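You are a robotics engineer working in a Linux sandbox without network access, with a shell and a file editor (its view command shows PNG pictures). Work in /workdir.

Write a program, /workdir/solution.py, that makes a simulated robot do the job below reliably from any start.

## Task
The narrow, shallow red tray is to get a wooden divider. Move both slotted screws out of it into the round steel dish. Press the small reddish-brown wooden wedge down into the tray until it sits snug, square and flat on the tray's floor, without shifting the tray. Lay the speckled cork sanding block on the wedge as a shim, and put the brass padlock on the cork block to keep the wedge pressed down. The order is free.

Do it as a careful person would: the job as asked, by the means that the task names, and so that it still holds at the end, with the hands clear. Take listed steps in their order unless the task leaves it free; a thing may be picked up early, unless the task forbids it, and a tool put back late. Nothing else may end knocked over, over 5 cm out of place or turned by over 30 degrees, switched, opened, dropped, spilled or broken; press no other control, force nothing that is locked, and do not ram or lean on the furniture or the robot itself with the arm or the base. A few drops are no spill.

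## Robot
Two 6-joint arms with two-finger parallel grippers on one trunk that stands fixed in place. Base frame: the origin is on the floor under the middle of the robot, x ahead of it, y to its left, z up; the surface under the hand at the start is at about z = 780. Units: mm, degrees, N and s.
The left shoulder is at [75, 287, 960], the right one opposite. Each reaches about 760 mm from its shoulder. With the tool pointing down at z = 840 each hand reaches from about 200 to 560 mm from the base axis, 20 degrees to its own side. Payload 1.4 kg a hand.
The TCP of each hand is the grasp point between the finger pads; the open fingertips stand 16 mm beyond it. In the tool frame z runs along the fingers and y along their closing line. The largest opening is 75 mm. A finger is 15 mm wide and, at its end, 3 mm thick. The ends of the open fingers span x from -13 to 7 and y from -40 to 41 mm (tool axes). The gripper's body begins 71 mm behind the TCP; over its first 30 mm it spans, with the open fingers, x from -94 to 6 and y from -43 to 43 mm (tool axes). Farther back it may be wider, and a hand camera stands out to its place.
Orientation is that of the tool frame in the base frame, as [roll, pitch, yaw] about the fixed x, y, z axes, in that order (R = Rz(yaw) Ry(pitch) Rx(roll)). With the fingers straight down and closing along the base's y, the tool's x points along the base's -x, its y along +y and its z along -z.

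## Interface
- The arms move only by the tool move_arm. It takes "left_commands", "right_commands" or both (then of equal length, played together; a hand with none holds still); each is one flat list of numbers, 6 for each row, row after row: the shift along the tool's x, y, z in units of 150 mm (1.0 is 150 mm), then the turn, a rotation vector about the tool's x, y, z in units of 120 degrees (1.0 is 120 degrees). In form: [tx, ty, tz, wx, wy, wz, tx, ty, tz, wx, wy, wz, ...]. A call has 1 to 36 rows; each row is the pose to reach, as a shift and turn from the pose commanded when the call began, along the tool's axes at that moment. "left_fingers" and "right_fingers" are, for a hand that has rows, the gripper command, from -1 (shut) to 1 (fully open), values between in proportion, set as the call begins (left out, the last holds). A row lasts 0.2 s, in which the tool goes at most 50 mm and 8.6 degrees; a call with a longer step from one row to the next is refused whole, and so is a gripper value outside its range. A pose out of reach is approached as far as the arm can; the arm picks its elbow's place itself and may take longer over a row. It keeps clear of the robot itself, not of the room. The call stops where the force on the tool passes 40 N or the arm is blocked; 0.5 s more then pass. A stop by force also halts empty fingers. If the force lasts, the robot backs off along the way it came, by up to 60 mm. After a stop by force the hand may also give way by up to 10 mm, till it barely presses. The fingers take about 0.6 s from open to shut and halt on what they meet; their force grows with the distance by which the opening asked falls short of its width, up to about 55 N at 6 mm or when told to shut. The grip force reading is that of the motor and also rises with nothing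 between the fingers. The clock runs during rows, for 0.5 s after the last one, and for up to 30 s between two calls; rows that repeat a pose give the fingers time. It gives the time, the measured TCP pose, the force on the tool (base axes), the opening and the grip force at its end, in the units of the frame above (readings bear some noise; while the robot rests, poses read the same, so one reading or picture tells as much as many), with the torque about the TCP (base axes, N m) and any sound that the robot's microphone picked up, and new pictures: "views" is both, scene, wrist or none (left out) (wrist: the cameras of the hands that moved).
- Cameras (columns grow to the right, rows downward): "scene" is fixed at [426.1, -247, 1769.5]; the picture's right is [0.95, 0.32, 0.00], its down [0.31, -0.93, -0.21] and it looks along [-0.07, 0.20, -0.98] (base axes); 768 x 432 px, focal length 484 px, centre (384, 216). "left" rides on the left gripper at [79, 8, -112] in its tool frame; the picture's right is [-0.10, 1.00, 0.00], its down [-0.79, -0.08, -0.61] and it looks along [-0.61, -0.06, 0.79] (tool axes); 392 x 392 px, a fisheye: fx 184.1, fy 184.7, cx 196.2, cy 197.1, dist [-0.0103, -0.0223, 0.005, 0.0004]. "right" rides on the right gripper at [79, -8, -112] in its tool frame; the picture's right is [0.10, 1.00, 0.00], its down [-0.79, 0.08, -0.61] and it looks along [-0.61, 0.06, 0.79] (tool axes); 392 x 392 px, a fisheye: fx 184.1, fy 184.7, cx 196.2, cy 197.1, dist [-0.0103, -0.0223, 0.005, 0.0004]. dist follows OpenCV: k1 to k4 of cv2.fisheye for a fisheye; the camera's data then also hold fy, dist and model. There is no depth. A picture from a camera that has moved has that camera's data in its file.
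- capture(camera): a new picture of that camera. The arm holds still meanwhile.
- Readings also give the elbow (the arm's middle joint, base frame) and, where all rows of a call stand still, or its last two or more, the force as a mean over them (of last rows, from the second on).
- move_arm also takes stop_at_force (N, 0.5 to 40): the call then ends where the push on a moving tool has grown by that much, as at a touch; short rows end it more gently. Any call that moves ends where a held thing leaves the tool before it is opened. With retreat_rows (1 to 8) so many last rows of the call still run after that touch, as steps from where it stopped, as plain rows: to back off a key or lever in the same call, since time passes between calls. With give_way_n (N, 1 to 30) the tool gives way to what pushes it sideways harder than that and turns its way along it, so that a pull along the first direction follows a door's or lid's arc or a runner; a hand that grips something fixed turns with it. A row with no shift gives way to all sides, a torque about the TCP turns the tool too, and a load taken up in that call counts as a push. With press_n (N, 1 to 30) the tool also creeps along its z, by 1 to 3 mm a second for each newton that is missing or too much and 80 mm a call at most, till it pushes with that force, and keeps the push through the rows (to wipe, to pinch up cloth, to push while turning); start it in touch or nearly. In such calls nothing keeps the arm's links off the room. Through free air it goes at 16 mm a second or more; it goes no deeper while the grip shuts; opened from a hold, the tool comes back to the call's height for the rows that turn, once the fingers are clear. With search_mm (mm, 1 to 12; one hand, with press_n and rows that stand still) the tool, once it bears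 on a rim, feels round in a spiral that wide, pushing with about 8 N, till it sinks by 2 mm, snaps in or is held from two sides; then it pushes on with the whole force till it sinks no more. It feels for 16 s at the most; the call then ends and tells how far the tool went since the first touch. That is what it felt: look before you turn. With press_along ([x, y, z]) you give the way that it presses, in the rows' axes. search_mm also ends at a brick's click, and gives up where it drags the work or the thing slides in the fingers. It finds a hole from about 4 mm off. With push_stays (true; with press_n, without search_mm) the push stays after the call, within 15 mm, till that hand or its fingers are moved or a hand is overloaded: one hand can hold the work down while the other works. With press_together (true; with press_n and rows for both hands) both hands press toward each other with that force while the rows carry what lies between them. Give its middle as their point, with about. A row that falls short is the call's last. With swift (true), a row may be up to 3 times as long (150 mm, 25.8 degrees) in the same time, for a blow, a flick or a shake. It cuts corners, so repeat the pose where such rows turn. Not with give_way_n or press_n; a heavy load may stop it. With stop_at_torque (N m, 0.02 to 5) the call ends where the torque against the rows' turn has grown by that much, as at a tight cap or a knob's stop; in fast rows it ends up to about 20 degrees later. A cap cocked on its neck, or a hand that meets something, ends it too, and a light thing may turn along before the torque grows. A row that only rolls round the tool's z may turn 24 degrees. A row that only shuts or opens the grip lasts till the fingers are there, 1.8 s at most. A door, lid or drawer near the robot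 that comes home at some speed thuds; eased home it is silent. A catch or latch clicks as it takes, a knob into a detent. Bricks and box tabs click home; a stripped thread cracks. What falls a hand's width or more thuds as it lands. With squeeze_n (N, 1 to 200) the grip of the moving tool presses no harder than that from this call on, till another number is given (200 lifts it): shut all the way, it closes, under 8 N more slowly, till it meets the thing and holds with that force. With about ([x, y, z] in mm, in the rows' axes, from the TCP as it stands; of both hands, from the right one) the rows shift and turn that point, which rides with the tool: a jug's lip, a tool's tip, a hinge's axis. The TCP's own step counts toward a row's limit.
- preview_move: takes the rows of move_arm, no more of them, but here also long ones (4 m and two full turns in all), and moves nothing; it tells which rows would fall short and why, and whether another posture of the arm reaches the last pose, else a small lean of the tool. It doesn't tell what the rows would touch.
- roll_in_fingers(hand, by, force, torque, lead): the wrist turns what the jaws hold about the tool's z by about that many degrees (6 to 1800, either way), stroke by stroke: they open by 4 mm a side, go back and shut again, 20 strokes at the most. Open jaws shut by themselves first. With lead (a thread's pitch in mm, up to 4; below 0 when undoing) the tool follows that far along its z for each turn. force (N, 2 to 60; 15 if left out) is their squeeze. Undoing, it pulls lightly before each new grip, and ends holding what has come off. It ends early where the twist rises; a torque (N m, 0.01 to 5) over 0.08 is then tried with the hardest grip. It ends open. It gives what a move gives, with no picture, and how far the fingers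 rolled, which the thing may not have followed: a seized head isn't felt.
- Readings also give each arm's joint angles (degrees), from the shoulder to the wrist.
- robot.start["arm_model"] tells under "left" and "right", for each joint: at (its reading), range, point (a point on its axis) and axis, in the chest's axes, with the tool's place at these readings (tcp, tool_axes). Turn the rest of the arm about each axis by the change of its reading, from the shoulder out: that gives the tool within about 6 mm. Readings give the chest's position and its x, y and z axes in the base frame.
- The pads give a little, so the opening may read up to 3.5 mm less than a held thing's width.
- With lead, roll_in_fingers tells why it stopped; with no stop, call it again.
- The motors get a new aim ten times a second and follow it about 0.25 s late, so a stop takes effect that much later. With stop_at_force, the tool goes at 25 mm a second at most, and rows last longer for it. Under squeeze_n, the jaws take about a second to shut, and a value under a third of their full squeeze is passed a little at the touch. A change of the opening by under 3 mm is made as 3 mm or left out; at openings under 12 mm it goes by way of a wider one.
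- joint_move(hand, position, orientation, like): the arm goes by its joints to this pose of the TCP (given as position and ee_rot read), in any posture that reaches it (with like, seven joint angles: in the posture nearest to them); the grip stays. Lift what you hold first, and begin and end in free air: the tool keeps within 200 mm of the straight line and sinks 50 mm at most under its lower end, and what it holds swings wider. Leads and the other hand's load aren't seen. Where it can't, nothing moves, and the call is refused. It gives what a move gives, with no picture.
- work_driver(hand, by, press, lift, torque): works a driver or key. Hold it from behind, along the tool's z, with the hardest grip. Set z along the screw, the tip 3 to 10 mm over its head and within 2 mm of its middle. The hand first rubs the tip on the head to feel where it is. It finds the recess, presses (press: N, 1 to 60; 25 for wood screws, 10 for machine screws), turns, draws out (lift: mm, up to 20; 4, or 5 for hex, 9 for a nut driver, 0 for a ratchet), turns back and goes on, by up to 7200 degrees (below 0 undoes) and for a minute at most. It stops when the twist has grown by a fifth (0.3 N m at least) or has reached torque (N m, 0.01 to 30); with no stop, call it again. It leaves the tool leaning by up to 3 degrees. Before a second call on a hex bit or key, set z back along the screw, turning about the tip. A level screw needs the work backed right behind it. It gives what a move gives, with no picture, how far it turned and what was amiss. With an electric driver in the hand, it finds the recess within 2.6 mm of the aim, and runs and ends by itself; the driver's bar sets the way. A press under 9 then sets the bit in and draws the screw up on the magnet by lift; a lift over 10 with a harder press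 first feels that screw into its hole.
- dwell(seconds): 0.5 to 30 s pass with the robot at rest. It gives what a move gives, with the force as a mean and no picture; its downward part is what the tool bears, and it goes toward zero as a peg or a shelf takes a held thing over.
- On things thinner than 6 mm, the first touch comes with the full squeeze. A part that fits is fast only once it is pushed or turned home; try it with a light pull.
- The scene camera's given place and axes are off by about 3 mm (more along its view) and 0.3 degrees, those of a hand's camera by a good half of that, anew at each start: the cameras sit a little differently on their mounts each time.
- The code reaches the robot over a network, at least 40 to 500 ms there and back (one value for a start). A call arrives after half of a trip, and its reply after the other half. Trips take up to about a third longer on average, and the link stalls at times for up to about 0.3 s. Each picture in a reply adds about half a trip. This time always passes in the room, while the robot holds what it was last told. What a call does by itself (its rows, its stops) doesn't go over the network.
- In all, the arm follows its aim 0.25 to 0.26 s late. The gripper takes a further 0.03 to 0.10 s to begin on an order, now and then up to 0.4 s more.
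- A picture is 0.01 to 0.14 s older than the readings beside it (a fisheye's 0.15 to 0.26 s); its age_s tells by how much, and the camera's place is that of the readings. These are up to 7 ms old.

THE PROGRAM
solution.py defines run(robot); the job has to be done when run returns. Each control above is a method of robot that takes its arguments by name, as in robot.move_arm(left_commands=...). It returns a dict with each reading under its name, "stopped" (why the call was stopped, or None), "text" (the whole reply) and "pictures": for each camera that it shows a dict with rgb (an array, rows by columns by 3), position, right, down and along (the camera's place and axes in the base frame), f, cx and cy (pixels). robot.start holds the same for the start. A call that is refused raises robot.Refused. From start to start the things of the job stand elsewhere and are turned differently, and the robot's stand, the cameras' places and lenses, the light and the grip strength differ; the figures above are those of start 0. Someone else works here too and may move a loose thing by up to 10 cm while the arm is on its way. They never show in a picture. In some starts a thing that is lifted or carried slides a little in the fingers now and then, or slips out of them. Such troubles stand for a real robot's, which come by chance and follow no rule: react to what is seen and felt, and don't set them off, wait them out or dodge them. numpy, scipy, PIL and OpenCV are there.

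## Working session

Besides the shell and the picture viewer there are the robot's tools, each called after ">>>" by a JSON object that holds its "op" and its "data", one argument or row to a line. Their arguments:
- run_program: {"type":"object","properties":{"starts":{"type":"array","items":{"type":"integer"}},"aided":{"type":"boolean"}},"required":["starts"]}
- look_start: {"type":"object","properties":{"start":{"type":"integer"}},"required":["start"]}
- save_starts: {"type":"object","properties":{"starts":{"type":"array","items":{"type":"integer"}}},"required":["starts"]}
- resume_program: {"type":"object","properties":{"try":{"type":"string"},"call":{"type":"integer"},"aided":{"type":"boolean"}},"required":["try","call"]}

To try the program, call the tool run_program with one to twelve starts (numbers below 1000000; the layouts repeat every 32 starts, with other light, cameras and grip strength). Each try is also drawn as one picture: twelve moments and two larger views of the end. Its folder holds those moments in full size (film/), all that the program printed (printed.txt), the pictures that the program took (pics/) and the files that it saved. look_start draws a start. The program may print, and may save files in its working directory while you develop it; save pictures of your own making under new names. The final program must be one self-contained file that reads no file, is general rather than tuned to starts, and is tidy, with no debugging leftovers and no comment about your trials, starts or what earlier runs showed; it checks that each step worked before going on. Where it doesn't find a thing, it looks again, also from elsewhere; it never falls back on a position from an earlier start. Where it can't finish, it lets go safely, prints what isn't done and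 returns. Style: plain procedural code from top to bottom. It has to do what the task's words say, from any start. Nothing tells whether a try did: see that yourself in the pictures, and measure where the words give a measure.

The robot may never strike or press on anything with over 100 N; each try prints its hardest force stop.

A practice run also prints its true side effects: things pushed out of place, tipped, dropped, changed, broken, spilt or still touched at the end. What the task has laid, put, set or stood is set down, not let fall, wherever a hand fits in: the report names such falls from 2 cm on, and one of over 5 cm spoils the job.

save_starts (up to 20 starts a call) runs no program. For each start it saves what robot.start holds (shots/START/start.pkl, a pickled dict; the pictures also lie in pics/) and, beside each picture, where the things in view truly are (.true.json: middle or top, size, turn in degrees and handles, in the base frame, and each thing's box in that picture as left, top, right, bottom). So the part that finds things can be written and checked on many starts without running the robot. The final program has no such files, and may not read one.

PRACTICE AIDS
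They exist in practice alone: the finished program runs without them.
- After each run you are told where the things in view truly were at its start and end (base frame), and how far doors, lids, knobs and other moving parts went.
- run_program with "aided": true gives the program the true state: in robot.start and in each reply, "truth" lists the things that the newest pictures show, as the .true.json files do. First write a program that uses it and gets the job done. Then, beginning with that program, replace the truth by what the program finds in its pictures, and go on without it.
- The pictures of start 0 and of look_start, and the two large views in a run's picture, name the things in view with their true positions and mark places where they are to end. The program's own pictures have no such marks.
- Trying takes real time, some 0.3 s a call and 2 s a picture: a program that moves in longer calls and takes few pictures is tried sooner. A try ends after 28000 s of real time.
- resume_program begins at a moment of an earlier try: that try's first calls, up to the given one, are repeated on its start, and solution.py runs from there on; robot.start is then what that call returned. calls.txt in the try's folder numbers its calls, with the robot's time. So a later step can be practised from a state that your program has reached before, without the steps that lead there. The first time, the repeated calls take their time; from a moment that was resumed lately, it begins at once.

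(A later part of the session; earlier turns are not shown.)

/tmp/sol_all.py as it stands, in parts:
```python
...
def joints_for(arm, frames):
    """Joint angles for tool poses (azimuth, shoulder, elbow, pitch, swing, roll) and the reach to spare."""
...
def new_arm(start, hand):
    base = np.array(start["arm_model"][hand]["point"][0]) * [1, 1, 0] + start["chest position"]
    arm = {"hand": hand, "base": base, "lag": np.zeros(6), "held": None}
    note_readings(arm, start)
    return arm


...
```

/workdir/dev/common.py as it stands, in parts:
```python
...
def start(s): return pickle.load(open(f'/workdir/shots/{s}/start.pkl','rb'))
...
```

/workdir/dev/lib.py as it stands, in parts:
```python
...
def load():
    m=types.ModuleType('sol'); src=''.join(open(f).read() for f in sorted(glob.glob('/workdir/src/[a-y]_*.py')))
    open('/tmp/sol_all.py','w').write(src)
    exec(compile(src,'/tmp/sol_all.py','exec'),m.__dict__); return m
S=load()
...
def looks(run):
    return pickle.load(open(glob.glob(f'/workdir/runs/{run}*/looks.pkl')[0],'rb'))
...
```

```bash
cd /workdir && cat src/b_see.py
```

```text
# ---------------------------------------------------------------- pictures

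FINE = (3, 2, 2, 1.5, 1.5)
COARSE = (12, 9, 7, 5, 5, 4) + FINE


def project(view, points):
    """Pixels of points given in the base frame."""
    frame = view["pose"]
    x, y, z = np.moveaxis((np.asarray(points, float) - frame[:3, 3]) @ frame[:3, :3], -1, 0)
    if view["dist"] is None:
        scale = 1 / np.maximum(z, 1e-3)
    else:
        radius = np.hypot(x, y) + 1e-9
        angle = np.arctan2(radius, z)
        scale = angle * np.polyval(np.r_[view["dist"][::-1], 1], np.minimum(angle, 1.6) ** 2) / radius
    return np.stack([x * scale, y * scale], -1) * view["focal"] + view["centre"]


def rays(view, pixels):
    """Directions in the base frame along which pixels look."""
    flat = (np.asarray(pixels, float) - view["centre"]) / view["focal"]
    if view["dist"] is None:
        local = np.concatenate([flat, np.ones(flat.shape[:-1] + (1,))], -1)
    else:
        radius = np.linalg.norm(flat, axis=-1, keepdims=True)
        angle = radius
        for _ in range(6):
            angle = radius / np.polyval(np.r_[view["dist"][::-1], 1], np.minimum(angle, 1.6) ** 2)
        local = np.concatenate([unit(flat) * np.sin(angle), np.cos(angle)], -1)
    return unit(local @ view["pose"][:3, :3].T)


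def on_plane(view, pixels, z):
    origin, ways = view["pose"][:3, 3], rays(view, pixels)
    return origin + ways * ((z - origin[2]) / np.minimum(ways[..., 2:], -1e-3))


def sample(image, pixels):
    flat = np.clip(pixels, -10, 5000).astype(np.float32).reshape(-1, pixels.shape[-2], 2)
    values = cv2.remap(image, flat, None, cv2.INTER_LINEAR)
    return values.reshape(pixels.shape[:-1] + image.shape[2:])


def ramp(values, zero, one):
    return np.clip((values - zero) / (one - zero), 0, 1)


def bench_grid(step, z=BENCH):
    x, y = np.meshgrid(np.arange(150, 800, step), np.arange(-560, 560, step))
    return np.stack([x, y, np.full(x.shape, z)], -1).astype(float)


def speckle_of(rgb):
    """How much the brightness varies in all directions at once. Wood grain and edges vary in one only."""
    down, right = np.gradient(cv2.GaussianBlur(np.log(rgb.mean(-1) + 20), (0, 0), 0.7))
    limit = np.minimum(1, 0.05 / (np.hypot(down, right) + 1e-6)) ** 2
    a, b, c = [cv2.GaussianBlur(part * limit, (0, 0), 1.6) for part in (right * right, right * down, down * down)]
    return np.sqrt(np.maximum((a + c) / 2 - np.hypot((a - c) / 2, b), 0))


def oddness_of(rgb):
    """How much a pixel differs from its surroundings, in tint above all."""
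    smooth = cv2.GaussianBlur(rgb, (0, 0), 0.6)
    change = np.log(smooth + 15) - np.log(cv2.medianBlur(smooth.astype(np.uint8), 17) + 15.0)
    light = change.mean(-1)
    return np.linalg.norm(change - light[..., None], axis=-1) + 0.4 * abs(light)


def lens_of(picture, frame=None):
    if frame is None:
        frame = pose(picture["position"], axes=np.array([picture[k] for k in ("right", "down", "along")]).T)
    return {"pose": frame, "dist": None if picture.get("dist") is None else np.asarray(picture["dist"], float),
            "focal": np.array([picture["f"], picture.get("fy", picture["f"])], float),
            "centre": np.array([picture["cx"], picture["cy"]], float) - 0.5}


def make_view(picture, frame=None, covered=None):
    """A picture with its colours taken relative to the bench's wood, and a map of likeness for each material."""
    view = lens_of(picture, frame)
    rgb = view["rgb"] = np.asarray(picture["rgb"], np.float32)
    rows, columns = np.indices(rgb.shape[:2])
    free = np.ones(rgb.shape[:2], bool)
    if view["dist"] is not None:
        free = np.hypot(columns - view["centre"][0], rows - view["centre"][1]) < min(rgb.shape[:2]) / 2 - 5
    if covered is not None:
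        free &= ~covered
    view["free"] = free.astype(np.float32)

    smooth = cv2.GaussianBlur(rgb, (0, 0), 0.8)
    logs = np.log(smooth + 8)
    red, yellow = logs[..., 0] - logs[..., 1], logs[..., 1] - logs[..., 2]
    spots = on_plane(view, np.stack([columns, rows], -1), BENCH)
    wood = free & (abs(spots[..., 0] - 550) < 350) & (abs(spots[..., 1]) < 500)
    wood &= (red > 0.06) & (red < 0.32) & (yellow > 0.1) & (yellow < 0.42) & (smooth[..., 0] > 50)
    bench = np.median(smooth[wood], 0) if wood.sum() > 200 else np.array([170.0, 140.0, 108.0])

    light = logs.mean(-1) - np.log(bench + 8).mean()
    red, yellow = red - np.log((bench[0] + 8) / (bench[1] + 8)), yellow - np.log((bench[1] + 8) / (bench[2] + 8))
    rose, rich = red - 0.6 * yellow, yellow + 0.6 * red
    plain = (wood & (abs(rose) < 0.035) & (abs(rich) < 0.1)).astype(np.float32)
    share = cv2.blur(plain, (81, 81)) + 0.05
    rose, rich = [(tint - cv2.blur(tint * plain, (81, 81)) / share).astype(np.float32) for tint in (rose, rich)]
    speckle = speckle_of(rgb)
    speckle = ramp(speckle - 1.3 * np.median(speckle[plain > 0] if plain.any() else 0.006), 0.005, 0.012)
    lit = ramp(light, -1.4, -0.9)
    steel = ramp(rich, -0.12, -0.24) * ramp(abs(rose), 0.2, 0.1) * ramp(rich, -0.65, -0.5)
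    blue = smooth / bench @ [-0.45, -0.55, 1] / ((smooth / bench).mean(-1) + 0.05)
    view["like"] = {
        "tray": ramp(rose, 0.3, 0.55) * ramp(light, -2, -1.6),
        "dish": steel * lit,
        "wedge": ramp(rose, 0.02, 0.05) * ramp(rose, 0.4, 0.25) * ramp(rich, -0.14, -0.06) * lit,
        "cork": np.maximum(ramp(rich, 0.04, 0.12), speckle * ramp(rich, -0.1, -0.03)) * ramp(rose, 0.3, 0.2) * lit,
        "padlock": np.maximum(ramp(rose, -0.035, -0.075) * ramp(rich, -0.3, -0.2) * lit,
                              np.maximum(ramp(smooth[..., :2].min(-1), 225, 245), ramp(light, 0.45, 0.6))),
        "shackle": steel,
        "screw": ((ramp(blue, 0, 0.4) + ramp(oddness_of(rgb), 0.06, 0.35)) / 2).astype(np.float32),
        "bench": plain}
    mix = np.array([[1 / 3, 1 / 3, 1 / 3], [4, -6.4, 2.4], [1.2, 0.8, -2]])
    view["colour"] = (cv2.GaussianBlur(rgb, (0, 0), 0.6) / bench @ mix.T).astype(np.float32)
    return view


def hidden(points, eye, name, things):
    """Which of the points have another thing between them and the eye."""
    blocked = np.zeros(len(points), bool)
    for other, frame in things.items():
        if other == name:
            continue
        inverse = np.linalg.inv(frame)
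        start = carry(inverse, eye)
        ways = carry(inverse, points) - start
        for normals, offsets in SHAPES[other]["solids"]:
            slope, room = ways @ normals.T, offsets + 1.0 - normals @ start
            at = room / np.where(abs(slope) < 1e-9, 1e-9, slope)
            enter = np.where(slope < 0, at, 0).max(1)
            leave = np.where(slope >= 0, at, 1).min(1)
            blocked |= (enter < leave) & (enter < 0.99)
    return blocked


def seen_edges(view, name, frame, things):
    """The pieces of a thing's edges that the view shows: places, pixels, half lengths, outward normals,
    and which of them are on its outline."""
    shape, eye = SHAPES[name], view["pose"][:3, 3]
    edges = shape["edges"]
    towards = carry(np.linalg.inv(frame), eye) - edges[:, :3]
    faces = edges[:, 6:9] + edges[:, 9:12]
    first, second = (towards * edges[:, 6:9]).sum(1) > 0, (towards * edges[:, 9:12]).sum(1) > 0
    outward = unit(np.cross(edges[:, 3:6], towards))
    outward *= np.where((outward * faces).sum(1) < 0, -1, 1)[:, None]
    middles = edges[:, :3] + shape["rounding"] * (outward - faces)
    points = carry(frame, middles)
    pixels = project(view, points)
    half = project(view, carry(frame, middles + edges[:, 3:6])) - pixels
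    normal = unit(half[:, ::-1] * [1, -1])
    normal *= np.where(((project(view, carry(frame, middles + outward)) - pixels) * normal).sum(1) < 0, -1, 1)[:, None]
    keep = ((first ^ second) | (first & second & (edges[:, 12] > 0))) & (np.linalg.norm(half, axis=1) > 0.15)
    keep[keep] = ~hidden(points[keep], eye, name, things)
    return points[keep], pixels[keep], half[keep], normal[keep], (first ^ second)[keep]


def profiles(view, image, pixels, half, normal, offsets):
    """The image's values across each piece of edge, and where the view is free there."""
    along = np.array([-0.8, -0.4, 0, 0.4, 0.8])
    spots = (pixels[:, None, None] + half[:, None, None] * along[:, None, None]
             + normal[:, None, None] * offsets[:, None])
    return sample(image, spots).mean(1), sample(view["free"], spots).min(1) > 0.99


def region_offsets(view, name, pixels, half, normal, reach):
    """How far along its normal the thing's material ends at each piece, with a weight."""
    offsets = np.arange(-reach - 4, reach + 4.1)
    like, free = profiles(view, view["like"][name], pixels, half, normal, offsets)
    sums, seen = np.cumsum(like, 1), np.cumsum(free, 1)
    step = (2 * sums[:, 4:-4] - sums[:, :-8] - sums[:, 8:]) / 4 * (seen[:, 8:] - seen[:, :-8] == 8)
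    best = (step * np.exp(-0.5 * (offsets[4:-4] / reach) ** 2)).argmax(1)
    return offsets[4:-4][best] + 0.5, ramp(step[np.arange(len(best)), best], 0.15, 0.6), free.mean(1) > 0.5


def edge_offsets(view, pixels, half, normal, reach):
    """How far along its normal the colour steps at each piece, with a weight that is zero where no edge is seen."""
    offsets = np.arange(-reach - 1.25, reach + 1.3, 0.25)
    colour, free = profiles(view, view["colour"], pixels, half, normal, offsets)
    offsets, strength, free = offsets[3:-3], np.linalg.norm(colour[:, 6:] - colour[:, :-6], axis=-1), free.all(1)
    peak = np.zeros(strength.shape, bool)
    peak[:, 1:-1] = (strength[:, 1:-1] >= strength[:, :-2]) & (strength[:, 1:-1] > strength[:, 2:])
    merit = peak * np.sqrt(strength) * np.exp(-0.5 * (offsets / reach) ** 2)
    best, rows = np.clip(merit.argmax(1), 1, len(offsets) - 2), np.arange(len(pixels))
    before, top, after = strength[rows, best - 1], strength[rows, best], strength[rows, best + 1]
    fine = np.clip(0.5 * (before - after) / np.minimum(before - 2 * top + after, -1e-6), -1, 1)
    return offsets[best] + 0.25 * fine, ramp(top, 0.04, 0.2) * (merit.max(1) > 0) * free, free


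def pixel_slopes(view, points, normal):
    """Pixels that a point moves along its normal for each mm along x, y and z."""
    moved = project(view, points[:, None] + 0.1 * np.eye(3)) - project(view, points)[:, None]
    return (moved * normal[:, None]).sum(-1) / 0.1


def fit(view, things, names, doubt, pivot=None, held=None, shifts=None, reaches=FINE):
    """Moves the camera about pivot, and the named things, until their edges lie on the picture's.

    Doubt is the covariance of these changes, six for the camera and six for each thing. The held thing moves with
    the camera. Shifts are pixels by which things are already known to be off. Gives the new view and things, the
    changes with the doubt that remains, and for each thing the share of its visible edges that were met and how
    many these are.
    """
    firmness = np.linalg.inv(doubt + 1e-6 * np.eye(len(doubt)))
    anchor = pose(view["pose"][:3, 3] if pivot is None else pivot)
    change = np.zeros(len(doubt))
    now, placed, met = dict(view), dict(things), {name: (0.0, 0) for name in names}
    targets = {n: project(view, carry(things[n], SHAPES[n]["corners"].mean(0))) + s for n, s in (shifts or {}).items()}
    for reach in [None] * 2 * bool(targets) + list(reaches):
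        known, pull = firmness.copy(), -firmness @ change
        for index, name in enumerate(names):
            if reach is None:
                if name not in targets:
                    continue
                points, normal = carry(placed[name], [SHAPES[name]["corners"].mean(0)] * 2), np.eye(2)
                miss, weight = targets[name] - project(now, points[0]), np.full(2, 0.3)
            else:
                points, pixels, half, normal, outline = seen_edges(now, name, placed[name], placed)
                if not len(points):
                    continue
                if reach > 4:
                    miss, weight, free = region_offsets(now, name, pixels, half, normal, reach)
                    weight = weight * outline / 2 ** 2
                else:
                    miss, weight, free = edge_offsets(now, pixels, half, normal, reach)
                    blur = SHAPES[name]["blur"]
                    met[name] = (((abs(miss) < 0.3 + blur) * np.sqrt(weight)).sum() / max(free.sum(), 1), free.sum())
                    weight = weight / blur ** 2
                weight = weight * np.minimum(np.linalg.norm(half, axis=1) / 2, 1) / (1 + (miss / (0.5 * reach)) ** 2) ** 2
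            slope = pixel_slopes(now, points, normal)
            rows = np.zeros((len(points), len(change)))
            rows[:, 6 * index + 6:6 * index + 12] = np.c_[slope, np.radians(np.cross(points - placed[name][:3, 3], slope))]
            if name != held:
                rows[:, :6] = -np.c_[slope, np.radians(np.cross(points - anchor[:3, 3] - change[:3], slope))]
            known += (rows.T * weight) @ rows
            pull += (rows.T * weight) @ miss
        change += np.linalg.solve(known, pull)
        motion = nudged(anchor, change[:6]) @ np.linalg.inv(anchor)
        now["pose"] = motion @ view["pose"]
        for index, name in enumerate(names):
            placed[name] = nudged(things[name], change[6 * index + 6:6 * index + 12])
            if name == held:
                placed[name] = motion @ placed[name]
    return {"view": now, "things": placed, "change": change, "doubt": np.linalg.inv(known), "met": met}


def spread(*deviations):
    return np.diag(np.concatenate(deviations) ** 2.0)


def likeness(view, name, frame, things, shifts):
    """How well the thing fits the picture, from 0 to about 1, at each of these shifts in pixels."""
    points, pixels, half, normal, outline = seen_edges(view, name, frame, things)
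    if outline.sum() < 4:
        return np.zeros(len(shifts))

    def mean_at(image, spots, least):
        spots = spots + shifts[:, None]
        free = sample(view["free"], spots)
        return (sample(image, spots) * free).sum(1) / np.maximum(free.sum(1), least * spots.shape[1])

    shape = SHAPES[name]
    top = level(shape["outline"][::max(1, len(shape["outline"]) // 8)], shape["height"] / 2)
    face = carry(frame, np.vstack([top * [k, k, 1] for k in (0.25, 0.6)] + [(top + np.roll(top, 1, 0)) * [0.35, 0.35, 0.5]]))
    face = face[~hidden(face, view["pose"][:3, 3], name, things)]
    like, margin, edge_share = view["like"][name], *((2.0, 0.25) if name == "cork" else (1.0, 0.4))
    within = mean_at(like, np.vstack([(pixels - 1.5 * margin * normal)[outline], project(view, face)]), 0.5)
    around = mean_at(like, (pixels + 2.5 * margin * normal)[outline], 0.5)
    spots = pixels + shifts[:, None]
    step = np.linalg.norm(sample(view["colour"], spots + normal) - sample(view["colour"], spots - normal), axis=-1)
    free = sample(view["free"], spots)
    edges = (ramp(step, 0.04, 0.25) * free).sum(1) / np.maximum(free.sum(1), 0.5 * len(pixels))
    score = (1 - edge_share) * (within - around) + edge_share * edges
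    if name == "padlock":
        score = 0.75 * score + 0.25 * mean_at(view["like"]["shackle"], project(view, carry(frame, shape["shackle"])), 0.5)
    return score


def pixel_grid(reach, step=1.0):
    line = np.arange(-round(reach / step), round(reach / step) + 1) * step
    return np.stack(np.meshgrid(line, line), -1).reshape(-1, 2)


def best_shift(view, name, frame, things, reach):
    shifts = pixel_grid(reach, max(1.0, reach / 12))
    scores = likeness(view, name, frame, things, shifts)
    shifts = shifts[scores.argmax()] + pixel_grid(2, 0.5)
    scores = likeness(view, name, frame, things, shifts)
    return scores.max(), shifts[scores.argmax()]


def blobs(view, name, z, near, radius, count):
    """Places on the plane z, within the arms' reach, where a patch of the thing's colour and size stands out."""
    grid = bench_grid(3, z)
    pixels = project(view, grid)
    like = sample(view["like"][name] * view["free"], pixels)
    size = max(3.0, np.sqrt(cv2.contourArea(SHAPES[name]["outline"].astype(np.float32))) / 3)
    score = cv2.GaussianBlur(like, (0, 0), 0.3 * size) - cv2.GaussianBlur(like, (0, 0), 0.8 * size)
    score[np.hypot(grid[..., 0] - 75, abs(grid[..., 1]) - 287) > 700] = 0
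    if near is not None:
        score[np.linalg.norm(grid[..., :2] - near[:2], axis=-1) > radius] = 0
    peaks = (score == cv2.dilate(score, np.ones((int(size) | 1, int(size) | 1)))) & (score > 0.08)
    return grid[peaks][np.argsort(-score[peaks])[:count]]


FLAT = np.array([1, 1, 0, 0, 0, 1.0])
YAW_RANGE = {"tray": 180, "dish": 1, "wedge": 360, "cork": 180, "padlock": 360}


def refine(view, name, frame, things, deviations, reaches):
    """Fits one thing alone. Gives its likeness and its pose."""
    frame = fit(view, {**things, name: frame}, [name], spread(np.zeros(6), deviations), reaches=reaches)["things"][name]
    return likeness(view, name, frame, things, np.zeros((1, 2)))[0], frame


def search(view, name, things, near=None, radius=0.0, floor=BENCH):
    """Likely poses for a thing that lies flat on the plane floor, each with its likeness."""
    z = floor + SHAPES[name]["height"] / 2
    found = []
    for spot in blobs(view, name, z, near, radius, 6):
        middle = project(view, spot)
        scale = view["focal"][0] / np.linalg.norm(spot - view["pose"][:3, 3])
        reach = scale * (9 if name in ("wedge", "padlock") else 18)
        shifts = pixel_grid(reach, max(1.0, reach / 6))
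        trials = []
        for yaw in range(0, YAW_RANGE[name], 10):
            scores = likeness(view, name, pose(spot, yaw), things, shifts)
            trials.append((scores.max(), pose(on_plane(view, middle + shifts[scores.argmax()], z), yaw)))
        for score, frame in sorted(trials, key=lambda trial: -trial[0])[:5]:
            if score > 0.2:
                found.append(refine(view, name, frame, things, 10 * FLAT, (5, 5) + FINE))
    for score, frame in sorted(found, key=lambda trial: -trial[0])[:3]:
        for _ in range(2):
            found.append(refine(view, name, frame, things, 15 * FLAT, (18, 15) + COARSE))
            frame = found[-1][1]
    return found


def screw_at(spot, floor, axis=None):
    """A screw that stands head up on the plane floor, or lies there with its head towards the yaw axis."""
    if axis is None:
        return pose([spot[0], spot[1], floor + 6.5])
    return pose([spot[0], spot[1], floor + 3.4], axes=turn(UP * axis) @ turn([0, 77, 0]))


def match_screw(view, frame, reach):
    """Shifts a screw's pose, by up to reach mm on its level, to where its outline fits the picture best."""
    middle = project(view, frame[:3, 3])
    step = 0.4 * view["focal"][0] / np.linalg.norm(frame[:3, 3] - view["pose"][:3, 3])
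    head, neck, tip = [(project(view, carry(frame, ring)) - middle) / step + 30 for ring in SHAPES["screw"]["rings"]]
    outline = np.zeros((61, 61), np.float32)
    for part in (np.vstack([head, neck]), np.vstack([neck, tip])):
        cv2.fillConvexPoly(outline, cv2.convexHull((16 * part).round().astype(np.int32)), 1, shift=4)
    outline = cv2.GaussianBlur(outline, (0, 0), 1 / step)
    slack = int(reach / 0.4)
    spots = middle + step * pixel_grid(30 + slack).reshape(61 + 2 * slack, -1, 2)
    patch = sample(view["like"]["screw"] * view["free"], spots)
    scores = cv2.matchTemplate(patch, outline, cv2.TM_CCOEFF_NORMED)
    scores *= ramp(cv2.matchTemplate(patch, outline - outline.mean(), cv2.TM_CCORR) / outline.var() / outline.size, 0.1, 0.4)
    _, score, _, best = cv2.minMaxLoc(scores)
    return score, pose(on_plane(view, middle + step * (np.array(best) - slack), frame[2, 3]), axes=frame[:3, :3])


def search_screw(view, spot, floor, reach):
    """The best of the ways in which a screw may rest near this spot, and how well it fits."""
    standing = screw_at(spot, floor)
    score, frame = match_screw(view, standing, reach)
    trials = [(score + 0.03, frame), match_screw(view, standing @ pose(axes=turn([180, 0, 0])), reach)]
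    trials += [match_screw(view, screw_at(spot, floor, axis), reach) for axis in range(0, 360, 15)]
    return max(trials, key=lambda trial: trial[0])
```

```bash
cd /workdir && W=190 dev/lg 014_start12 "PLAN|OUTCOME|STOP|SOUND|PRESS|GRIP|CHECK|spot|miss|PLACED|look" 28 110 | head -150
```

```text
28 GRIP gap 8.4
29 look 24 l [539.2 -40.5 824.4] gap 8.4 F [-0.4 0.4 -2.5] tra[-2.6 -3.2 0. -0.2] wed[-4.6 -4.6 0. 0.6]
30 look 25 l [482.6 169.4 845.6] gap 8.4 F [-2.4 0.4 -1.9] tra[-2.7 -3.3 -0. -0.1] dis[-5.9 -2.9 0. 0.4] wed[-4.3 -4.5 0. 0.6] pad[-4.8 -4.5 0. -1.2]
30 miss put screw 25 [-1. -3.3 1.7 0.2 -0.3 0.1] elbow 54
30 miss put screw 12 [-1. -3.3 14.7 0.2 -0.3 0.1] elbow 54
31 look 26 l [482.9 171.6 828.9] gap 8.4 F [1.4 -1.2 1.4] tra[-1.8 -8.3 -0. -0.2] dis[-6.2 -2.5 -0. -0.2] wed[-4.3 -4.7 0. 0.7] pad[-5. -4.2 -0. -1.5]
31 miss put screw 12 [-0.3 -1.5 -2. 0.1 0.2 0.1] elbow 55
32 look 27 l [483.4 173.2 820.1] gap 8.4 F [-0. -0.4 2.2] tra[-1.5 -8.6 -0. -0.] dis[-6.4 -2.2 -0. 0.1] wed[-4.3 -4.8 0. 0.7] pad[-5.1 -3.9 -0. -1.5]
34 look 28 l [482.2 174. 839.1] gap 19.4 F [0.5 -0.2 -2.6] tra[-1.5 -8.8 -0. 0.] dis[-6.4 -2. 0. 0.3] wed[-4.4 -5. 0. 0.7] pad[-5.1 -3.8 0. -1.2]
35 look 29 l [483.3 173.6 864.8] gap 74.8 F [4.1 -1.2 -1.5] tra[-1.6 -8.6 -0. 0.] dis[-6.5 -2. 0. -0.3] wed[-4.3 -5.1 0. 0.8] pad[-5.2 -3.7 0. -1.1]
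35 PLACED screw False [tray, dish, wedge, padlock]
35 OUTCOME {name: screw, outcome: placed}
35 CHECK {name: wedge, miss: ([-108.8, -36.5, -4. , 0. , -0. , 0.8])}
35 PLAN wedge 4.3 [445.6 -106.1 789.] yaw -164.2 right lean 20 cant -0 45.5 None
36 look 30 l [482.6 173.9 898.4] gap 74.8 F [-1. -0.1 -2.8] tra[-1.9 -8.4 -0. -0.1] dis[-6.6 -2. 0. -0.1] wed[-4.3 -5.3 0. 0.9] pad[-5.2 -3.6 0. -1.]
37 look 31 l [259.2 440.5 988.4] gap 74.8 F [0. -1.1 -2.6] 
38 look 32 r [447.6 -104.1 867.8] gap 75.1 F [-4.8 -4.7 -0.5] tra[-2.3 -7.2 -0. -0.1] cor[-5.8 -8.1 0. 0.2] wed[-4.7 -5.5 -0. 0.3]
38 miss take wedge 60 [2.6 0.5 -0. -0.1 -0.6 -0.7] elbow 39
38 miss take wedge 18 [2.6 0.5 42. -0.1 -0.6 -0.7] elbow 39
39 look 33 r [444.6 -106. 825.3] gap 64.0 F [0.3 0.1 1.6] tra[-2.3 -6.9 0. -0.2] cor[-5.6 -7.5 -0. -0.] wed[-4.9 -5.7 -0. 0.1]
39 miss take wedge 18 [-0.3 -1.1 -0.5 0.1 0.4 0.3] elbow 46
39 miss take wedge 0 [-0.3 -1.1 17.5 0.1 0.4 0.3] elbow 46
40 look 34 r [443.6 -106.1 807.4] gap 64.0 F [2. 0.8 1.] tra[-2.2 -6.7 0. -0.3] wed[-4.9 -5.8 0. -0.1]
40 miss take wedge 0 [-1.2 -1.1 -0.5 0. 0.3 0.1] elbow 47
41 GRIP gap 44.6
42 look 35 r [443.9 -105.4 826.7] gap 44.6 F [0.5 0.1 -2.6] tra[-2.1 -6.7 0. -0.4] cor[-5.4 -7.4 0. 0.] wed[-5.4 -6. 0.5 -0.6]
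43 STOPPED stopped in row 18 (right hand): the force on the tool passed its limit at 40 N (the readings are from after the stop); the commanded pose is now the measured one
44 look 36 r [517.1 -73.3 819.1] gap 44.6 F [-10.4 -5.6 -0.7] wed[14.8 6.6 6.4 -0.1]
45 spot tray 0.70 [584.8 -56.3 786.] yaw 101.5
45 look 36 r [517.7 -75.4 816.7] gap 44.6 F [-0.4 -0.5 -3.9] tra[24.2 3.2 0. -0.8] dis[5.4 5.7 0. 0.1] wed[15.5 4.4 4. 1.7]
46 look 37 r [513.1 -68.5 820.4] gap 44.6 F [-1.5 -1.7 0.9] wed[2. -1.7 -6.7 0.]
47 STOPPED stopped in row 18 (right hand): the arm was blocked; the commanded pose is now the measured one
47 look 38 r [514.7 -71.8 814.] gap 44.6 F [-3.8 -1.6 4.2] tra[12.2 3.6 -0. 0.4] wed[11.6 4.1 -1.2 0.2]
49 look 39 r [452.3 -103.1 851.6] gap 44.6 F [-5.7 -3.8 7.5] wed[80.3 52.9 42.2 0.1]
49 miss put wedge 25 [7. 2.8 20.2 3. -3.7 0.2] elbow 51
50 look 40 r [430.7 -120.6 835.8] gap 44.6 F [-7.9 -4.4 8.3] wed[54.2 33.5 23.2 1.]
50 miss put wedge 25 [-16.8 -17.1 3.2 4.3 3.4 0.] elbow 48
51 look 41 r [450.5 -110.1 816.2] gap 44.6 F [-7.9 -7.1 2.9] tra[34.5 13.9 0. 0.3] wed[14.3 6.3 9.5 1.7]
51 miss put wedge 25 [4.6 -6.7 -14.5 -0.8 -2.3 -0.3] elbow 33
52 look 42 r [465.9 -88.4 811.2] gap 44.6 F [-2.4 -2.8 -0.8] wed[-2.3 -5.2 -4.5 1.6]
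52 miss put wedge 25 [20. 15. -19.3 5.5 -5.1 -0.4] elbow 26
53 look 43 r [461.6 -88.5 808.1] gap 44.6 F [4.7 2. -5.6] wed[-2.8 -5.5 -2.5 1.5]
53 miss put wedge 25 [15.6 14.9 -22.2 4.8 -4.8 -0.5] elbow 26
54 look 44 r [459.5 -89.3 809.1] gap 44.6 F [4.5 2.9 -3.4] wed[-3. -5.4 -2.3 1.3]
54 miss put wedge 25 [13.5 14. -21.1 4.8 -4.8 -0.7] elbow 26
55 look 45 r [458.1 -88.8 808.9] gap 44.6 F [-0.7 -0.9 -4.5] wed[-3.4 -5.8 -2.4 0.8]
55 miss put wedge 25 [12.1 14.5 -21.1 5.1 -5.1 -1.2] elbow 27
56 look 46 r [456.3 -88.2 813.4] gap 44.6 F [1.6 1.3 -3.6] wed[-3.3 -6.1 -3.1 1.3]
56 miss put wedge 25 [10.2 15.1 -16.8 5.5 -5. -1.6] elbow 27
57 look 47 r [457. -86. 817.2] gap 44.6 F [3.5 1.2 -4.7] wed[-3.3 -5.7 -3.1 0.7]
57 miss put wedge 25 [11. 17.3 -12.8 6.4 -5.8 -2.2] elbow 27
58 look 48 r [456.4 -85.3 825.5] gap 44.6 F [3.3 1.4 -2.9] wed[-2.8 -5.8 -2.9 0.6]
58 miss put wedge 12 [10.4 18. 8.4 7. -6. -2.3] elbow 27
59 look 49 r [456.2 -83.5 826.5] gap 44.6 F [-2.2 -3.5 -2.6] wed[-3. -5.9 -2.9 0.6]
59 miss put wedge 12 [10.2 19.8 9.4 7.2 -6.3 -2.3] elbow 27
60 look 50 r [456.1 -81. 828.4] gap 44.6 F [4. 3.1 -3.2] wed[-3.1 -6.5 -2.8 0.6]
60 miss put wedge 12 [10. 22.1 11.6 7.8 -6.5 -2.3] elbow 27
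61 look 51 r [454.3 -82.5 833.4] gap 44.6 F [-7.5 -8. -3.6] wed[-3.9 -7.1 -3.6 0.7]
61 miss put wedge 12 [8.3 20.6 16.7 7.7 -6.5 -2.2] elbow 28
62 look 52 r [456.1 -80.7 835.3] gap 44.6 F [-5.9 -6.7 -3.5] wed[-2.9 -6.1 -3.8 0.8]
62 miss put wedge 12 [10.1 22.4 18.6 8.1 -6.8 -2.1] elbow 28
63 look 53 r [451.8 -83.4 832.3] gap 44.6 F [1.9 -0.3 -2.7] wed[-3.6 -7. -3.7 0.7]
63 miss put wedge 12 [5.7 19.7 15.7 7.4 -5.7 -2.3] elbow 28
64 look 54 r [447. -88.8 827.2] gap 44.6 F [0.6 1.4 -2.5] cor[-3.5 -8.5 -0. 0.4] wed[-3.7 -7.9 -3.7 -0.1]
64 miss put wedge 12 [1. 14.2 10.7 5.9 -4.5 -2.] elbow 30
65 look 55 r [449.4 -86.9 829.8] gap 44.6 F [-6.3 -7.1 -4.] wed[-3.2 -7.8 -4.1 -0.]
65 miss put wedge 12 [3.3 16.2 13.2 6.5 -5.2 -2.] elbow 30
66 look 56 r [451.3 -85.4 831.4] gap 44.6 F [-10.3 -9.4 -3.2] wed[-3.2 -7.1 -3.5 -0.]
66 miss put wedge 12 [5.2 17.7 14.8 6.8 -5.6 -2.] elbow 29
67 look 57 r [454.6 -82.2 834.2] gap 44.6 F [-8.8 -7.8 -3.5] wed[-3.6 -6.7 -3.8 -0.1]
68 look 58 r [448. -89.2 822.3] gap 44.6 F [-4. -6. -1.] wed[-3.8 -8.3 -4.5 0.4]
68 miss put wedge down [2. 13.9 17.8 5.6 -4.4 -1.6] elbow 30
69 look 59 r [444.3 -92.2 818.2] gap 44.6 F [-1.3 -1.7 -0.9] cor[-3.5 -8.4 -0. 0.5] wed[-3.8 -7.6 -4.5 0.3]
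69 miss put wedge down [-1.8 10.8 13.8 4.7 -3.4 -1.7] elbow 31
70 look 60 r [441.8 -94.2 815.2] gap 44.6 F [-3.4 -3.3 -1.] cor[-3.4 -8.4 0. 0.7] wed[-3.5 -8.7 -3.5 0.5]
70 miss put wedge down [-4.3 8.9 10.8 4.3 -2.7 -1.5] elbow 31
71 look 61 r [436.8 -96.1 810.1] gap 44.6 F [-7.7 -7.2 -1.] wed[-3.8 -8.7 -4.5 0.3]
73 look 62 r [420.7 -105.8 863.5] gap 55.6 F [1.8 1.1 -1.9] cor[-0.1 -9.1 0. 0.8] wed[-0.4 -9.4 -0.3 0.4]
74 look 63 r [415.2 -102. 893.7] gap 75.1 F [-0.1 -0.6 -2.1] cor[0.1 -9.1 0. 0.8] wed[-0.5 -9.3 -0.5 0.7] pad[-1.6 -7.8 -0. -0.2]
74 PLACED wedge [434.5 -98.2 788.5] yaw -169.3 tilt 0.7 [cork, wedge, padlock]
75 look 64 r [546.2 -63.5 917.4] gap 75.1 F [6.6 3.8 1.3] dis[3.7 -8.6 -0. -0.1] wed[-0.3 -9. -0.4 0.4]
75 spot tray 1.00 [559.7 -67.2 786.] yaw 103.3
75 look 64 r [544.2 -66. 918.5] gap 75.1 F [6.6 3.8 1.3] tra[1. -8.9 -0. -0.6] dis[0.9 -12.2 -0. 0.] wed[-0.3 -8.8 -0.1 0.7]
76 look 65 r [536.3 -78.1 916.1] gap 75.1 F [7. 4.4 1.] tra[1.1 -8.9 -0. -0.4] dis[0.6 -12.5 -0. 0.] wed[-0.3 -8.8 -0.2 0.6]
76 OUTCOME {name: wedge, outcome: placed}
76 CHECK {name: wedge, miss: ([-125.4, -27.9, -4.2, -0.6, -1. , -4.])}
76 PLAN wedge 4.9 [434.7 -97.8 788.8] yaw -169.4 tilt 1.2 right lean 21 cant -1 45.5 None
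77 look 66 r [436.1 -93. 867.1] gap 75.1 F [-2.9 -3.1 0.3] tra[1.3 -9. 0. -0.2] cor[0.2 -9.6 0. 0.5] wed[-0.4 -8.7 -0.4 0.5]
77 miss take wedge 60 [1.9 2.8 -0.3 0.6 -0.3 -0.7] elbow 35
77 miss take wedge 18 [1.9 2.8 41.7 0.6 -0.3 -0.7] elbow 35
78 look 67 r [434.1 -94.9 827.] gap 65.1 F [-2.6 -2.6 1.4] tra[1.4 -9. 0. -0.1] cor[0.1 -9.5 -0. 0.5] wed[-0.5 -8.7 -0.5 0.5]
78 miss take wedge 18 [0.2 0.9 1.7 0.7 0.5 -0.3] elbow 42
78 miss take wedge 0 [0.2 0.9 19.7 0.7 0.5 -0.3] elbow 42
79 look 68 r [434.1 -96.1 809.7] gap 65.1 F [0.2 -0.6 2.1] tra[1.5 -9. 0. -0.1] wed[-0.6 -8.7 -0.4 0.5]
79 miss take wedge 0 [0.3 -0.4 2.4 0.6 0.2 -0.4] elbow 44
80 look 69 r [435.1 -95.4 808.3] gap 65.1 F [0.1 0.1 1.3] tra[1.5 -9. 0. -0.] wed[-0.6 -8.7 -0.4 0.5]
80 miss take wedge 0 [1.5 0.2 1. 0.7 0.2 -0.2] elbow 44
81 GRIP gap 44.6
82 look 70 r [435. -95. 826.1] gap 44.6 F [1. 1.2 -2.8] tra[1.6 -9. 0. 0.] wed[-1.7 -8.8 0.1 -0.4]
83 STOPPED stopped in row 17 (right hand): the force on the tool passed its limit at 40 N (the readings are from after the stop); the commanded pose is now the measured one
84 look 71 r [535.6 -59.1 848.6] gap 44.6 F [-29.4 -15.9 -2.5] wed[39.7 13.4 37.9 -0.7]
85 STOPPED stopped in row 4 (right hand): the force on the tool passed its limit at 40 N (the readings are from after the stop); the commanded pose is now the measured one
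85 spot tray 0.68 [676.8 -11.7 786.] yaw 140.6
85 look 71 r [514.6 -70. 820.3] gap 44.6 F [-17.5 -9.4 -5.9] wed[17. 1.6 9. -0.1]
86 spot tray 0.99 [560. -64.4 786.] yaw 105.3
87 STOPPED stopped in row 6 (right hand): the force on the tool passed its limit at 40 N (the readings are from after the stop); the commanded pose is now the measured one
87 look 73 r [515.5 -67.7 841.] gap 44.6 F [-0.7 -0.1 -0.8] tra[11.4 -4. 0. 0.8] dis[3.4 -3.5 0. -0.3] wed[8. -1.2 0.8 0.4] pad[5. -1.4 0. -0.3]
89 STOPPED stopped in row 5 (right hand): the force on the tool passed its limit at 40 N (the readings are from after the stop); the commanded pose is now the measured one
89 look 74 r [511.3 -71.9 821.8] gap 44.6 F [-4.3 -1.9 -4.6] tra[6.6 -1.3 -0. 0.8] dis[2.3 -3.6 -0.1 0.2] wed[7.1 -1.6 -2.3 -0.4] pad[4.5 -2.2 -0. 0.2]
91 STOPPED stopped in row 3 (right hand): the force on the tool passed its limit at 40 N (the readings are from after the stop); the commanded pose is now the measured one
91 look 75 r [510. -73. 813.] gap 44.6 F [3.9 2.1 -2.9] tra[5.3 -2.1 0.1 0.6] dis[2.5 -3.9 -0. -0.3] wed[5.4 -3. -5.4 -0.1] pad[4.3 -1.8 0. 0.]
93 STOPPED stopped in row 4 (right hand): the force on the tool passed its limit at 40 N (the readings are from after the stop); the commanded pose is now the measured one
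93 look 76 r [510.1 -72.5 811.5] gap 44.6 F [-5.6 -2.4 -1.7] tra[14.5 4.4 0. 2.3] dis[7.7 2.7 0. -0.3] wed[10.8 0.5 1.6 0.1] pad[8.4 1.7 0. 0.]
95 STOPPED stopped in row 4 (right hand): the force on the tool passed its limit at 40 N (the readings are from after the stop); the commanded pose is now the measured one
95 look 77 r [509.8 -72.3 809.6] gap 44.6 F [-0.5 -0.4 -1.6] tra[13.5 3.7 -0.1 1.9] dis[7.2 1.2 -0. -0.4] wed[10.6 0.8 0.3 0.2] pad[8.3 1.3 -0. -0.]
97 STOPPED stopped in row 3 (right hand): the force on the tool passed its limit at 40 N (the readings are from after the stop); the commanded pose is now the measured one
97 look 78 r [509.8 -72.5 809.5] gap 44.6 F [10.2 4.7 0.7] tra[13.1 3.4 -0. 1.8] dis[7.1 0.4 -0. 0.3] wed[10.4 0.5 0.3 0.3] pad[8.4 1.2 -0. -0.]
99 STOPPED stopped in row 4 (right hand): the force on the tool passed its limit at 40 N (the readings are from after the stop); the commanded pose is now the measured one
99 look 79 r [511.8 -71.4 809.3] gap 44.3 F [4.5 1.5 0.3] tra[18.7 7.8 0. 3.6] dis[7.4 0.8 0.1 -0.4] wed[13.3 1.5 2. 0.5] pad[10.5 2.1 0. -0.1]
101 STOPPED stopped in row 3 (right hand): the force on the tool passed its limit at 40 N (the readings are from after the stop); the commanded pose is now the measured one
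101 look 80 r [501.8 -76.1 798.2] gap 44.3 F [10.3 3.8 -2.1] wed[1.7 -3.4 -9. 0.4] pad[1.7 -8.9 -0. -0.8]
103 miss put wedge 25 [71. 24.9 -28.1 11.7 -7.2 -77.4] elbow 16
104 look 81 r [436.7 -98.2 831.4] gap 44.3 F [6.8 5.1 -1.2] tra[1.1 -5.4 -0. 0.9] wed[0. -6.3 -1.4 0.6]
104 miss put wedge 25 [3.1 1.2 3. 0.8 -2. 0.2] elbow 58
104 miss put wedge 12 [3.1 1.2 16. 0.8 -2. 0.2] elbow 58
105 look 82 r [435.5 -97.5 818.4] gap 44.3 F [-2.2 -1.3 0.8] tra[0.9 -5.4 -0.1 0.7] wed[-0.5 -6.6 -2.5 0.7]
105 miss put wedge 12 [1.9 2. 2.8 0.2 -0.6 0.2] elbow 57
106 look 83 r [435.1 -97.8 805.9] gap 44.3 F [-0.5 0.1 1.7] tra[1. -5.3 -0. 0.7] wed[-0.9 -6.9 -2.2 0.7]
106 miss put wedge down [1.5 1.8 2.2 0.2 -0.7 0.3] elbow 58
107 look 84 r [433.7 -98.5 802.3] gap 44.3 F [-1.6 -0.7 0.8] tra[0.9 -5.3 -0. 0.5] wed[-0.5 -6.6 -2.8 0.5]
107 miss put wedge down [-0. 1.1 -1.4 -0.1 -0.3 0.1] elbow 58
109 look 85 r [434.1 -97.9 825.] gap 55.4 F [1.3 1.2 -1.9] tra[1.4 -5.1 0. 0.6] wed[-0.8 -7.7 -0.4 0.4]
110 look 86 r [436.3 -96.3 850.9] gap 75.1 F [0.1 -0.3 -2.4] tra[1.8 -6.1 0. 0.3] wed[-0.3 -7.9 -0.6 0.2] pad[0.7 -8.3 0. -1.]
110 PLACED wedge [434.7 -96.9 788.4] yaw -169.8 tilt 0.6 [tray, wedge, padlock]
```

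```bash
cd /workdir && ls runs/014_start12 && sed -n 40,60p runs/014_start12/calls.txt | cut -c1-400
```

```text
calls.txt
film
film.png
log.txt
looks.pkl
pics
printed.txt
solution.py
40 140.6 s move_arm
41 142.6 s move_arm
42 144.5 s move_arm
43 150.0 s move_arm
44 150.2 s capture
45 152.3 s move_arm
46 157.5 s move_arm
47 162.5 s move_arm
48 164.5 s move_arm
49 168.8 s move_arm
50 171.0 s move_arm
51 173.2 s move_arm
52 175.5 s move_arm
53 177.5 s move_arm
54 178.7 s move_arm
55 180.0 s move_arm
56 181.2 s move_arm
57 182.4 s move_arm
58 183.6 s move_arm
59 184.8 s move_arm
60 186.1 s move_arm
```

```bash
cd /workdir && cat dev/lib.py && cat > dev/t_j.py <<'E'
from lib import *
L=looks(sys.argv[1]); a,b=int(sys.argv[2]),int(sys.argv[3])
st=pickle.load(open('/workdir/shots/0/start.pkl','rb'))
for e in L:
    if a<=e['n']<=b:
        arm=S.new_arm(st,e['hand']); j,sp=S.joints_for(arm,e['tool']); print(e['n'],e['hand'][0],e['tool'][:3,3],j[0],sp[0].round(1))
E
cd dev && python t_j.py 014_start12 38 72
```

```text
import sys,glob,types,json,pickle,numpy as np,cv2
np.set_printoptions(precision=2,suppress=True,linewidth=200)
def load():
    m=types.ModuleType('sol'); src=''.join(open(f).read() for f in sorted(glob.glob('/workdir/src/[a-y]_*.py')))
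    open('/tmp/sol_all.py','w').write(src)
    exec(compile(src,'/tmp/sol_all.py','exec'),m.__dict__); return m
S=load()
from common import truth,start,get,reading,campose
NAMES={'red screw tray':'tray','steel dish':'dish','wood offcut':'wedge','sanding block':'cork','padlock':'padlock'}
def true_things(tr):
    o={}
    for t in tr:
        if t['name'] in NAMES:
            n=NAMES[t['name']]; T=S.pose(t['centre'],t['yaw'])
            if n=='padlock': T=T@S.pose([0,-13.5,0.5])
            o[n]=T
    return o
def draw(view,things,k=3,col=(0,255,0),im=None):
    if im is None: im=cv2.resize(view['rgb'][:,:,::-1].astype(np.uint8),None,fx=k,fy=k,interpolation=cv2.INTER_CUBIC)
    for n,T in things.items():
        if n not in S.SHAPES or T is None: continue
        P,px,half,nr,ol=S.seen_edges(view,n,T,{a:b for a,b in things.items() if a in S.SHAPES and b is not None})
        for p,h in zip(px,half):
            a=((p-.7*h+.5)*k-.5)*16; b=((p+.7*h+.5)*k-.5)*16
            if abs(a).max()<1e6: cv2.line(im,tuple(int(v) for v in a),tuple(int(v) for v in b),col,1,cv2.LINE_AA,4)
        if n=='padlock':
            for p in S.project(view,S.carry(T,S.SHAPES[n]['shackle'])):
                if abs(p).max()<1e4: cv2.circle(im,tuple(int(v) for v in (p+.5)*k),1,col,-1)
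    return im
def sheet(ims,cols,path='/tmp/m.png'):
    ims=list(ims)
    while len(ims)%cols: ims.append(np.zeros_like(ims[0]))
    cv2.imwrite(path,np.vstack([np.hstack(ims[i:i+cols]) for i in range(0,len(ims),cols)]))
def looks(run):
    return pickle.load(open(glob.glob(f'/workdir/runs/{run}*/looks.pkl')[0],'rb'))
def picture_of(e,frame=None):
    T=e['pose'] if frame is None else frame; L=e['lens']
    return dict(rgb=cv2.imdecode(e['jpg'],1),position=T[:3,3],right=T[:3,0],down=T[:3,1],along=T[:3,2],f=L['focal'][0],fy=L['focal'][1],cx=L['centre'][0]+.5,cy=L['centre'][1]+.5,dist=L['dist'])
38 r [ 447.61 -104.15  867.81] [ 37.3   60.26  31.97  99.86  16.17 -50.56] 3.4
39 r [ 444.56 -105.96  825.31] [ 37.21  61.3   39.67  91.6   15.6  -51.59] 28.2
40 r [ 443.6  -106.06  807.36] [ 37.25  62.48  41.58  88.58  15.6  -51.14] 33.6
42 r [ 443.87 -105.45  826.71] [ 37.43  61.24  39.62  91.79  16.   -51.05] 27.6
44 r [517.15 -73.33 819.13] [26.4  78.9   0.   97.43  1.95  7.18] -12.0
45 r [517.71 -75.37 816.66] [26.66 79.1   0.   96.8   3.15  5.95] -9.5
46 r [513.1  -68.47 820.37] [ 35.48  80.45   0.   100.14  14.57 -49.81] -5.0
47 r [514.75 -71.82 813.99] [ 34.9   81.19   0.   100.26  14.09 -49.51] -7.7
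49 r [ 452.35 -103.14  851.59] [ 35.49  53.68  45.08  86.74  11.4  -53.2 ] 39.4
50 r [ 430.69 -120.57  835.76] [ 36.07  59.27  41.81  95.15  13.65 -52.43] 17.6
51 r [ 450.5  -110.15  816.17] [ 37.46  70.91  25.89 100.83  19.64 -47.99] 0.5
52 r [465.93 -88.38 811.16] [ 37.52  75.43  15.29 101.93  16.52 -49.39] -2.8
53 r [461.58 -88.47 808.06] [ 37.84  75.63  15.92 102.15  16.55 -49.03] -3.4
54 r [459.54 -89.32 809.07] [ 37.84  75.19  16.63 102.29  16.31 -49.07] -3.9
55 r [458.13 -88.83 808.93] [ 37.86  74.71  17.51 101.85  15.97 -48.71] -2.6
56 r [456.26 -88.2  813.37] [ 37.89  73.93  17.92 102.19  15.5  -48.37] -3.6
57 r [457.02 -86.02 817.23] [ 37.89  73.21  18.1  101.87  15.1  -47.96] -2.6
58 r [456.4  -85.34 825.5 ] [ 37.89  71.85  18.69 102.16  14.73 -48.02] -3.5
59 r [456.18 -83.5  826.47] [ 38.05  71.6   18.82 101.95  14.63 -47.9 ] -2.9
60 r [456.05 -80.98 828.4 ] [ 38.19  71.67  18.06 102.28  14.31 -47.7 ] -3.9
61 r [454.3  -82.51 833.4 ] [ 38.18  70.09  20.06 101.85  14.31 -47.75] -2.5
62 r [456.12 -80.73 835.25] [ 38.19  70.19  19.21 101.96  14.22 -47.78] -2.9
63 r [451.75 -83.4  832.29] [ 38.18  70.08  20.44 102.12  13.99 -47.71] -3.4
64 r [447.01 -88.84 827.17] [ 38.17  70.03  22.43 102.06  14.44 -47.86] -3.2
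65 r [449.39 -86.93 829.76] [ 38.18  69.83  21.95 101.85  14.45 -47.79] -2.5
66 r [451.28 -85.36 831.44] [ 38.18  69.97  21.1  101.99  14.42 -47.85] -3.0
67 r [454.58 -82.22 834.19] [ 38.19  70.04  19.93 101.91  14.29 -47.83] -2.7
68 r [448.03 -89.17 822.28] [ 38.18  70.91  21.95 101.91  14.72 -48.19] -2.7
69 r [444.27 -92.21 818.21] [ 38.17  71.12  22.93 102.03  14.76 -48.08] -3.1
70 r [441.8  -94.17 815.23] [ 38.17  71.09  23.94 101.83  14.7  -48.33] -2.5
71 r [436.77 -96.13 810.1 ] [ 38.16  71.28  25.07 101.8   14.1  -48.3 ] -2.4
```

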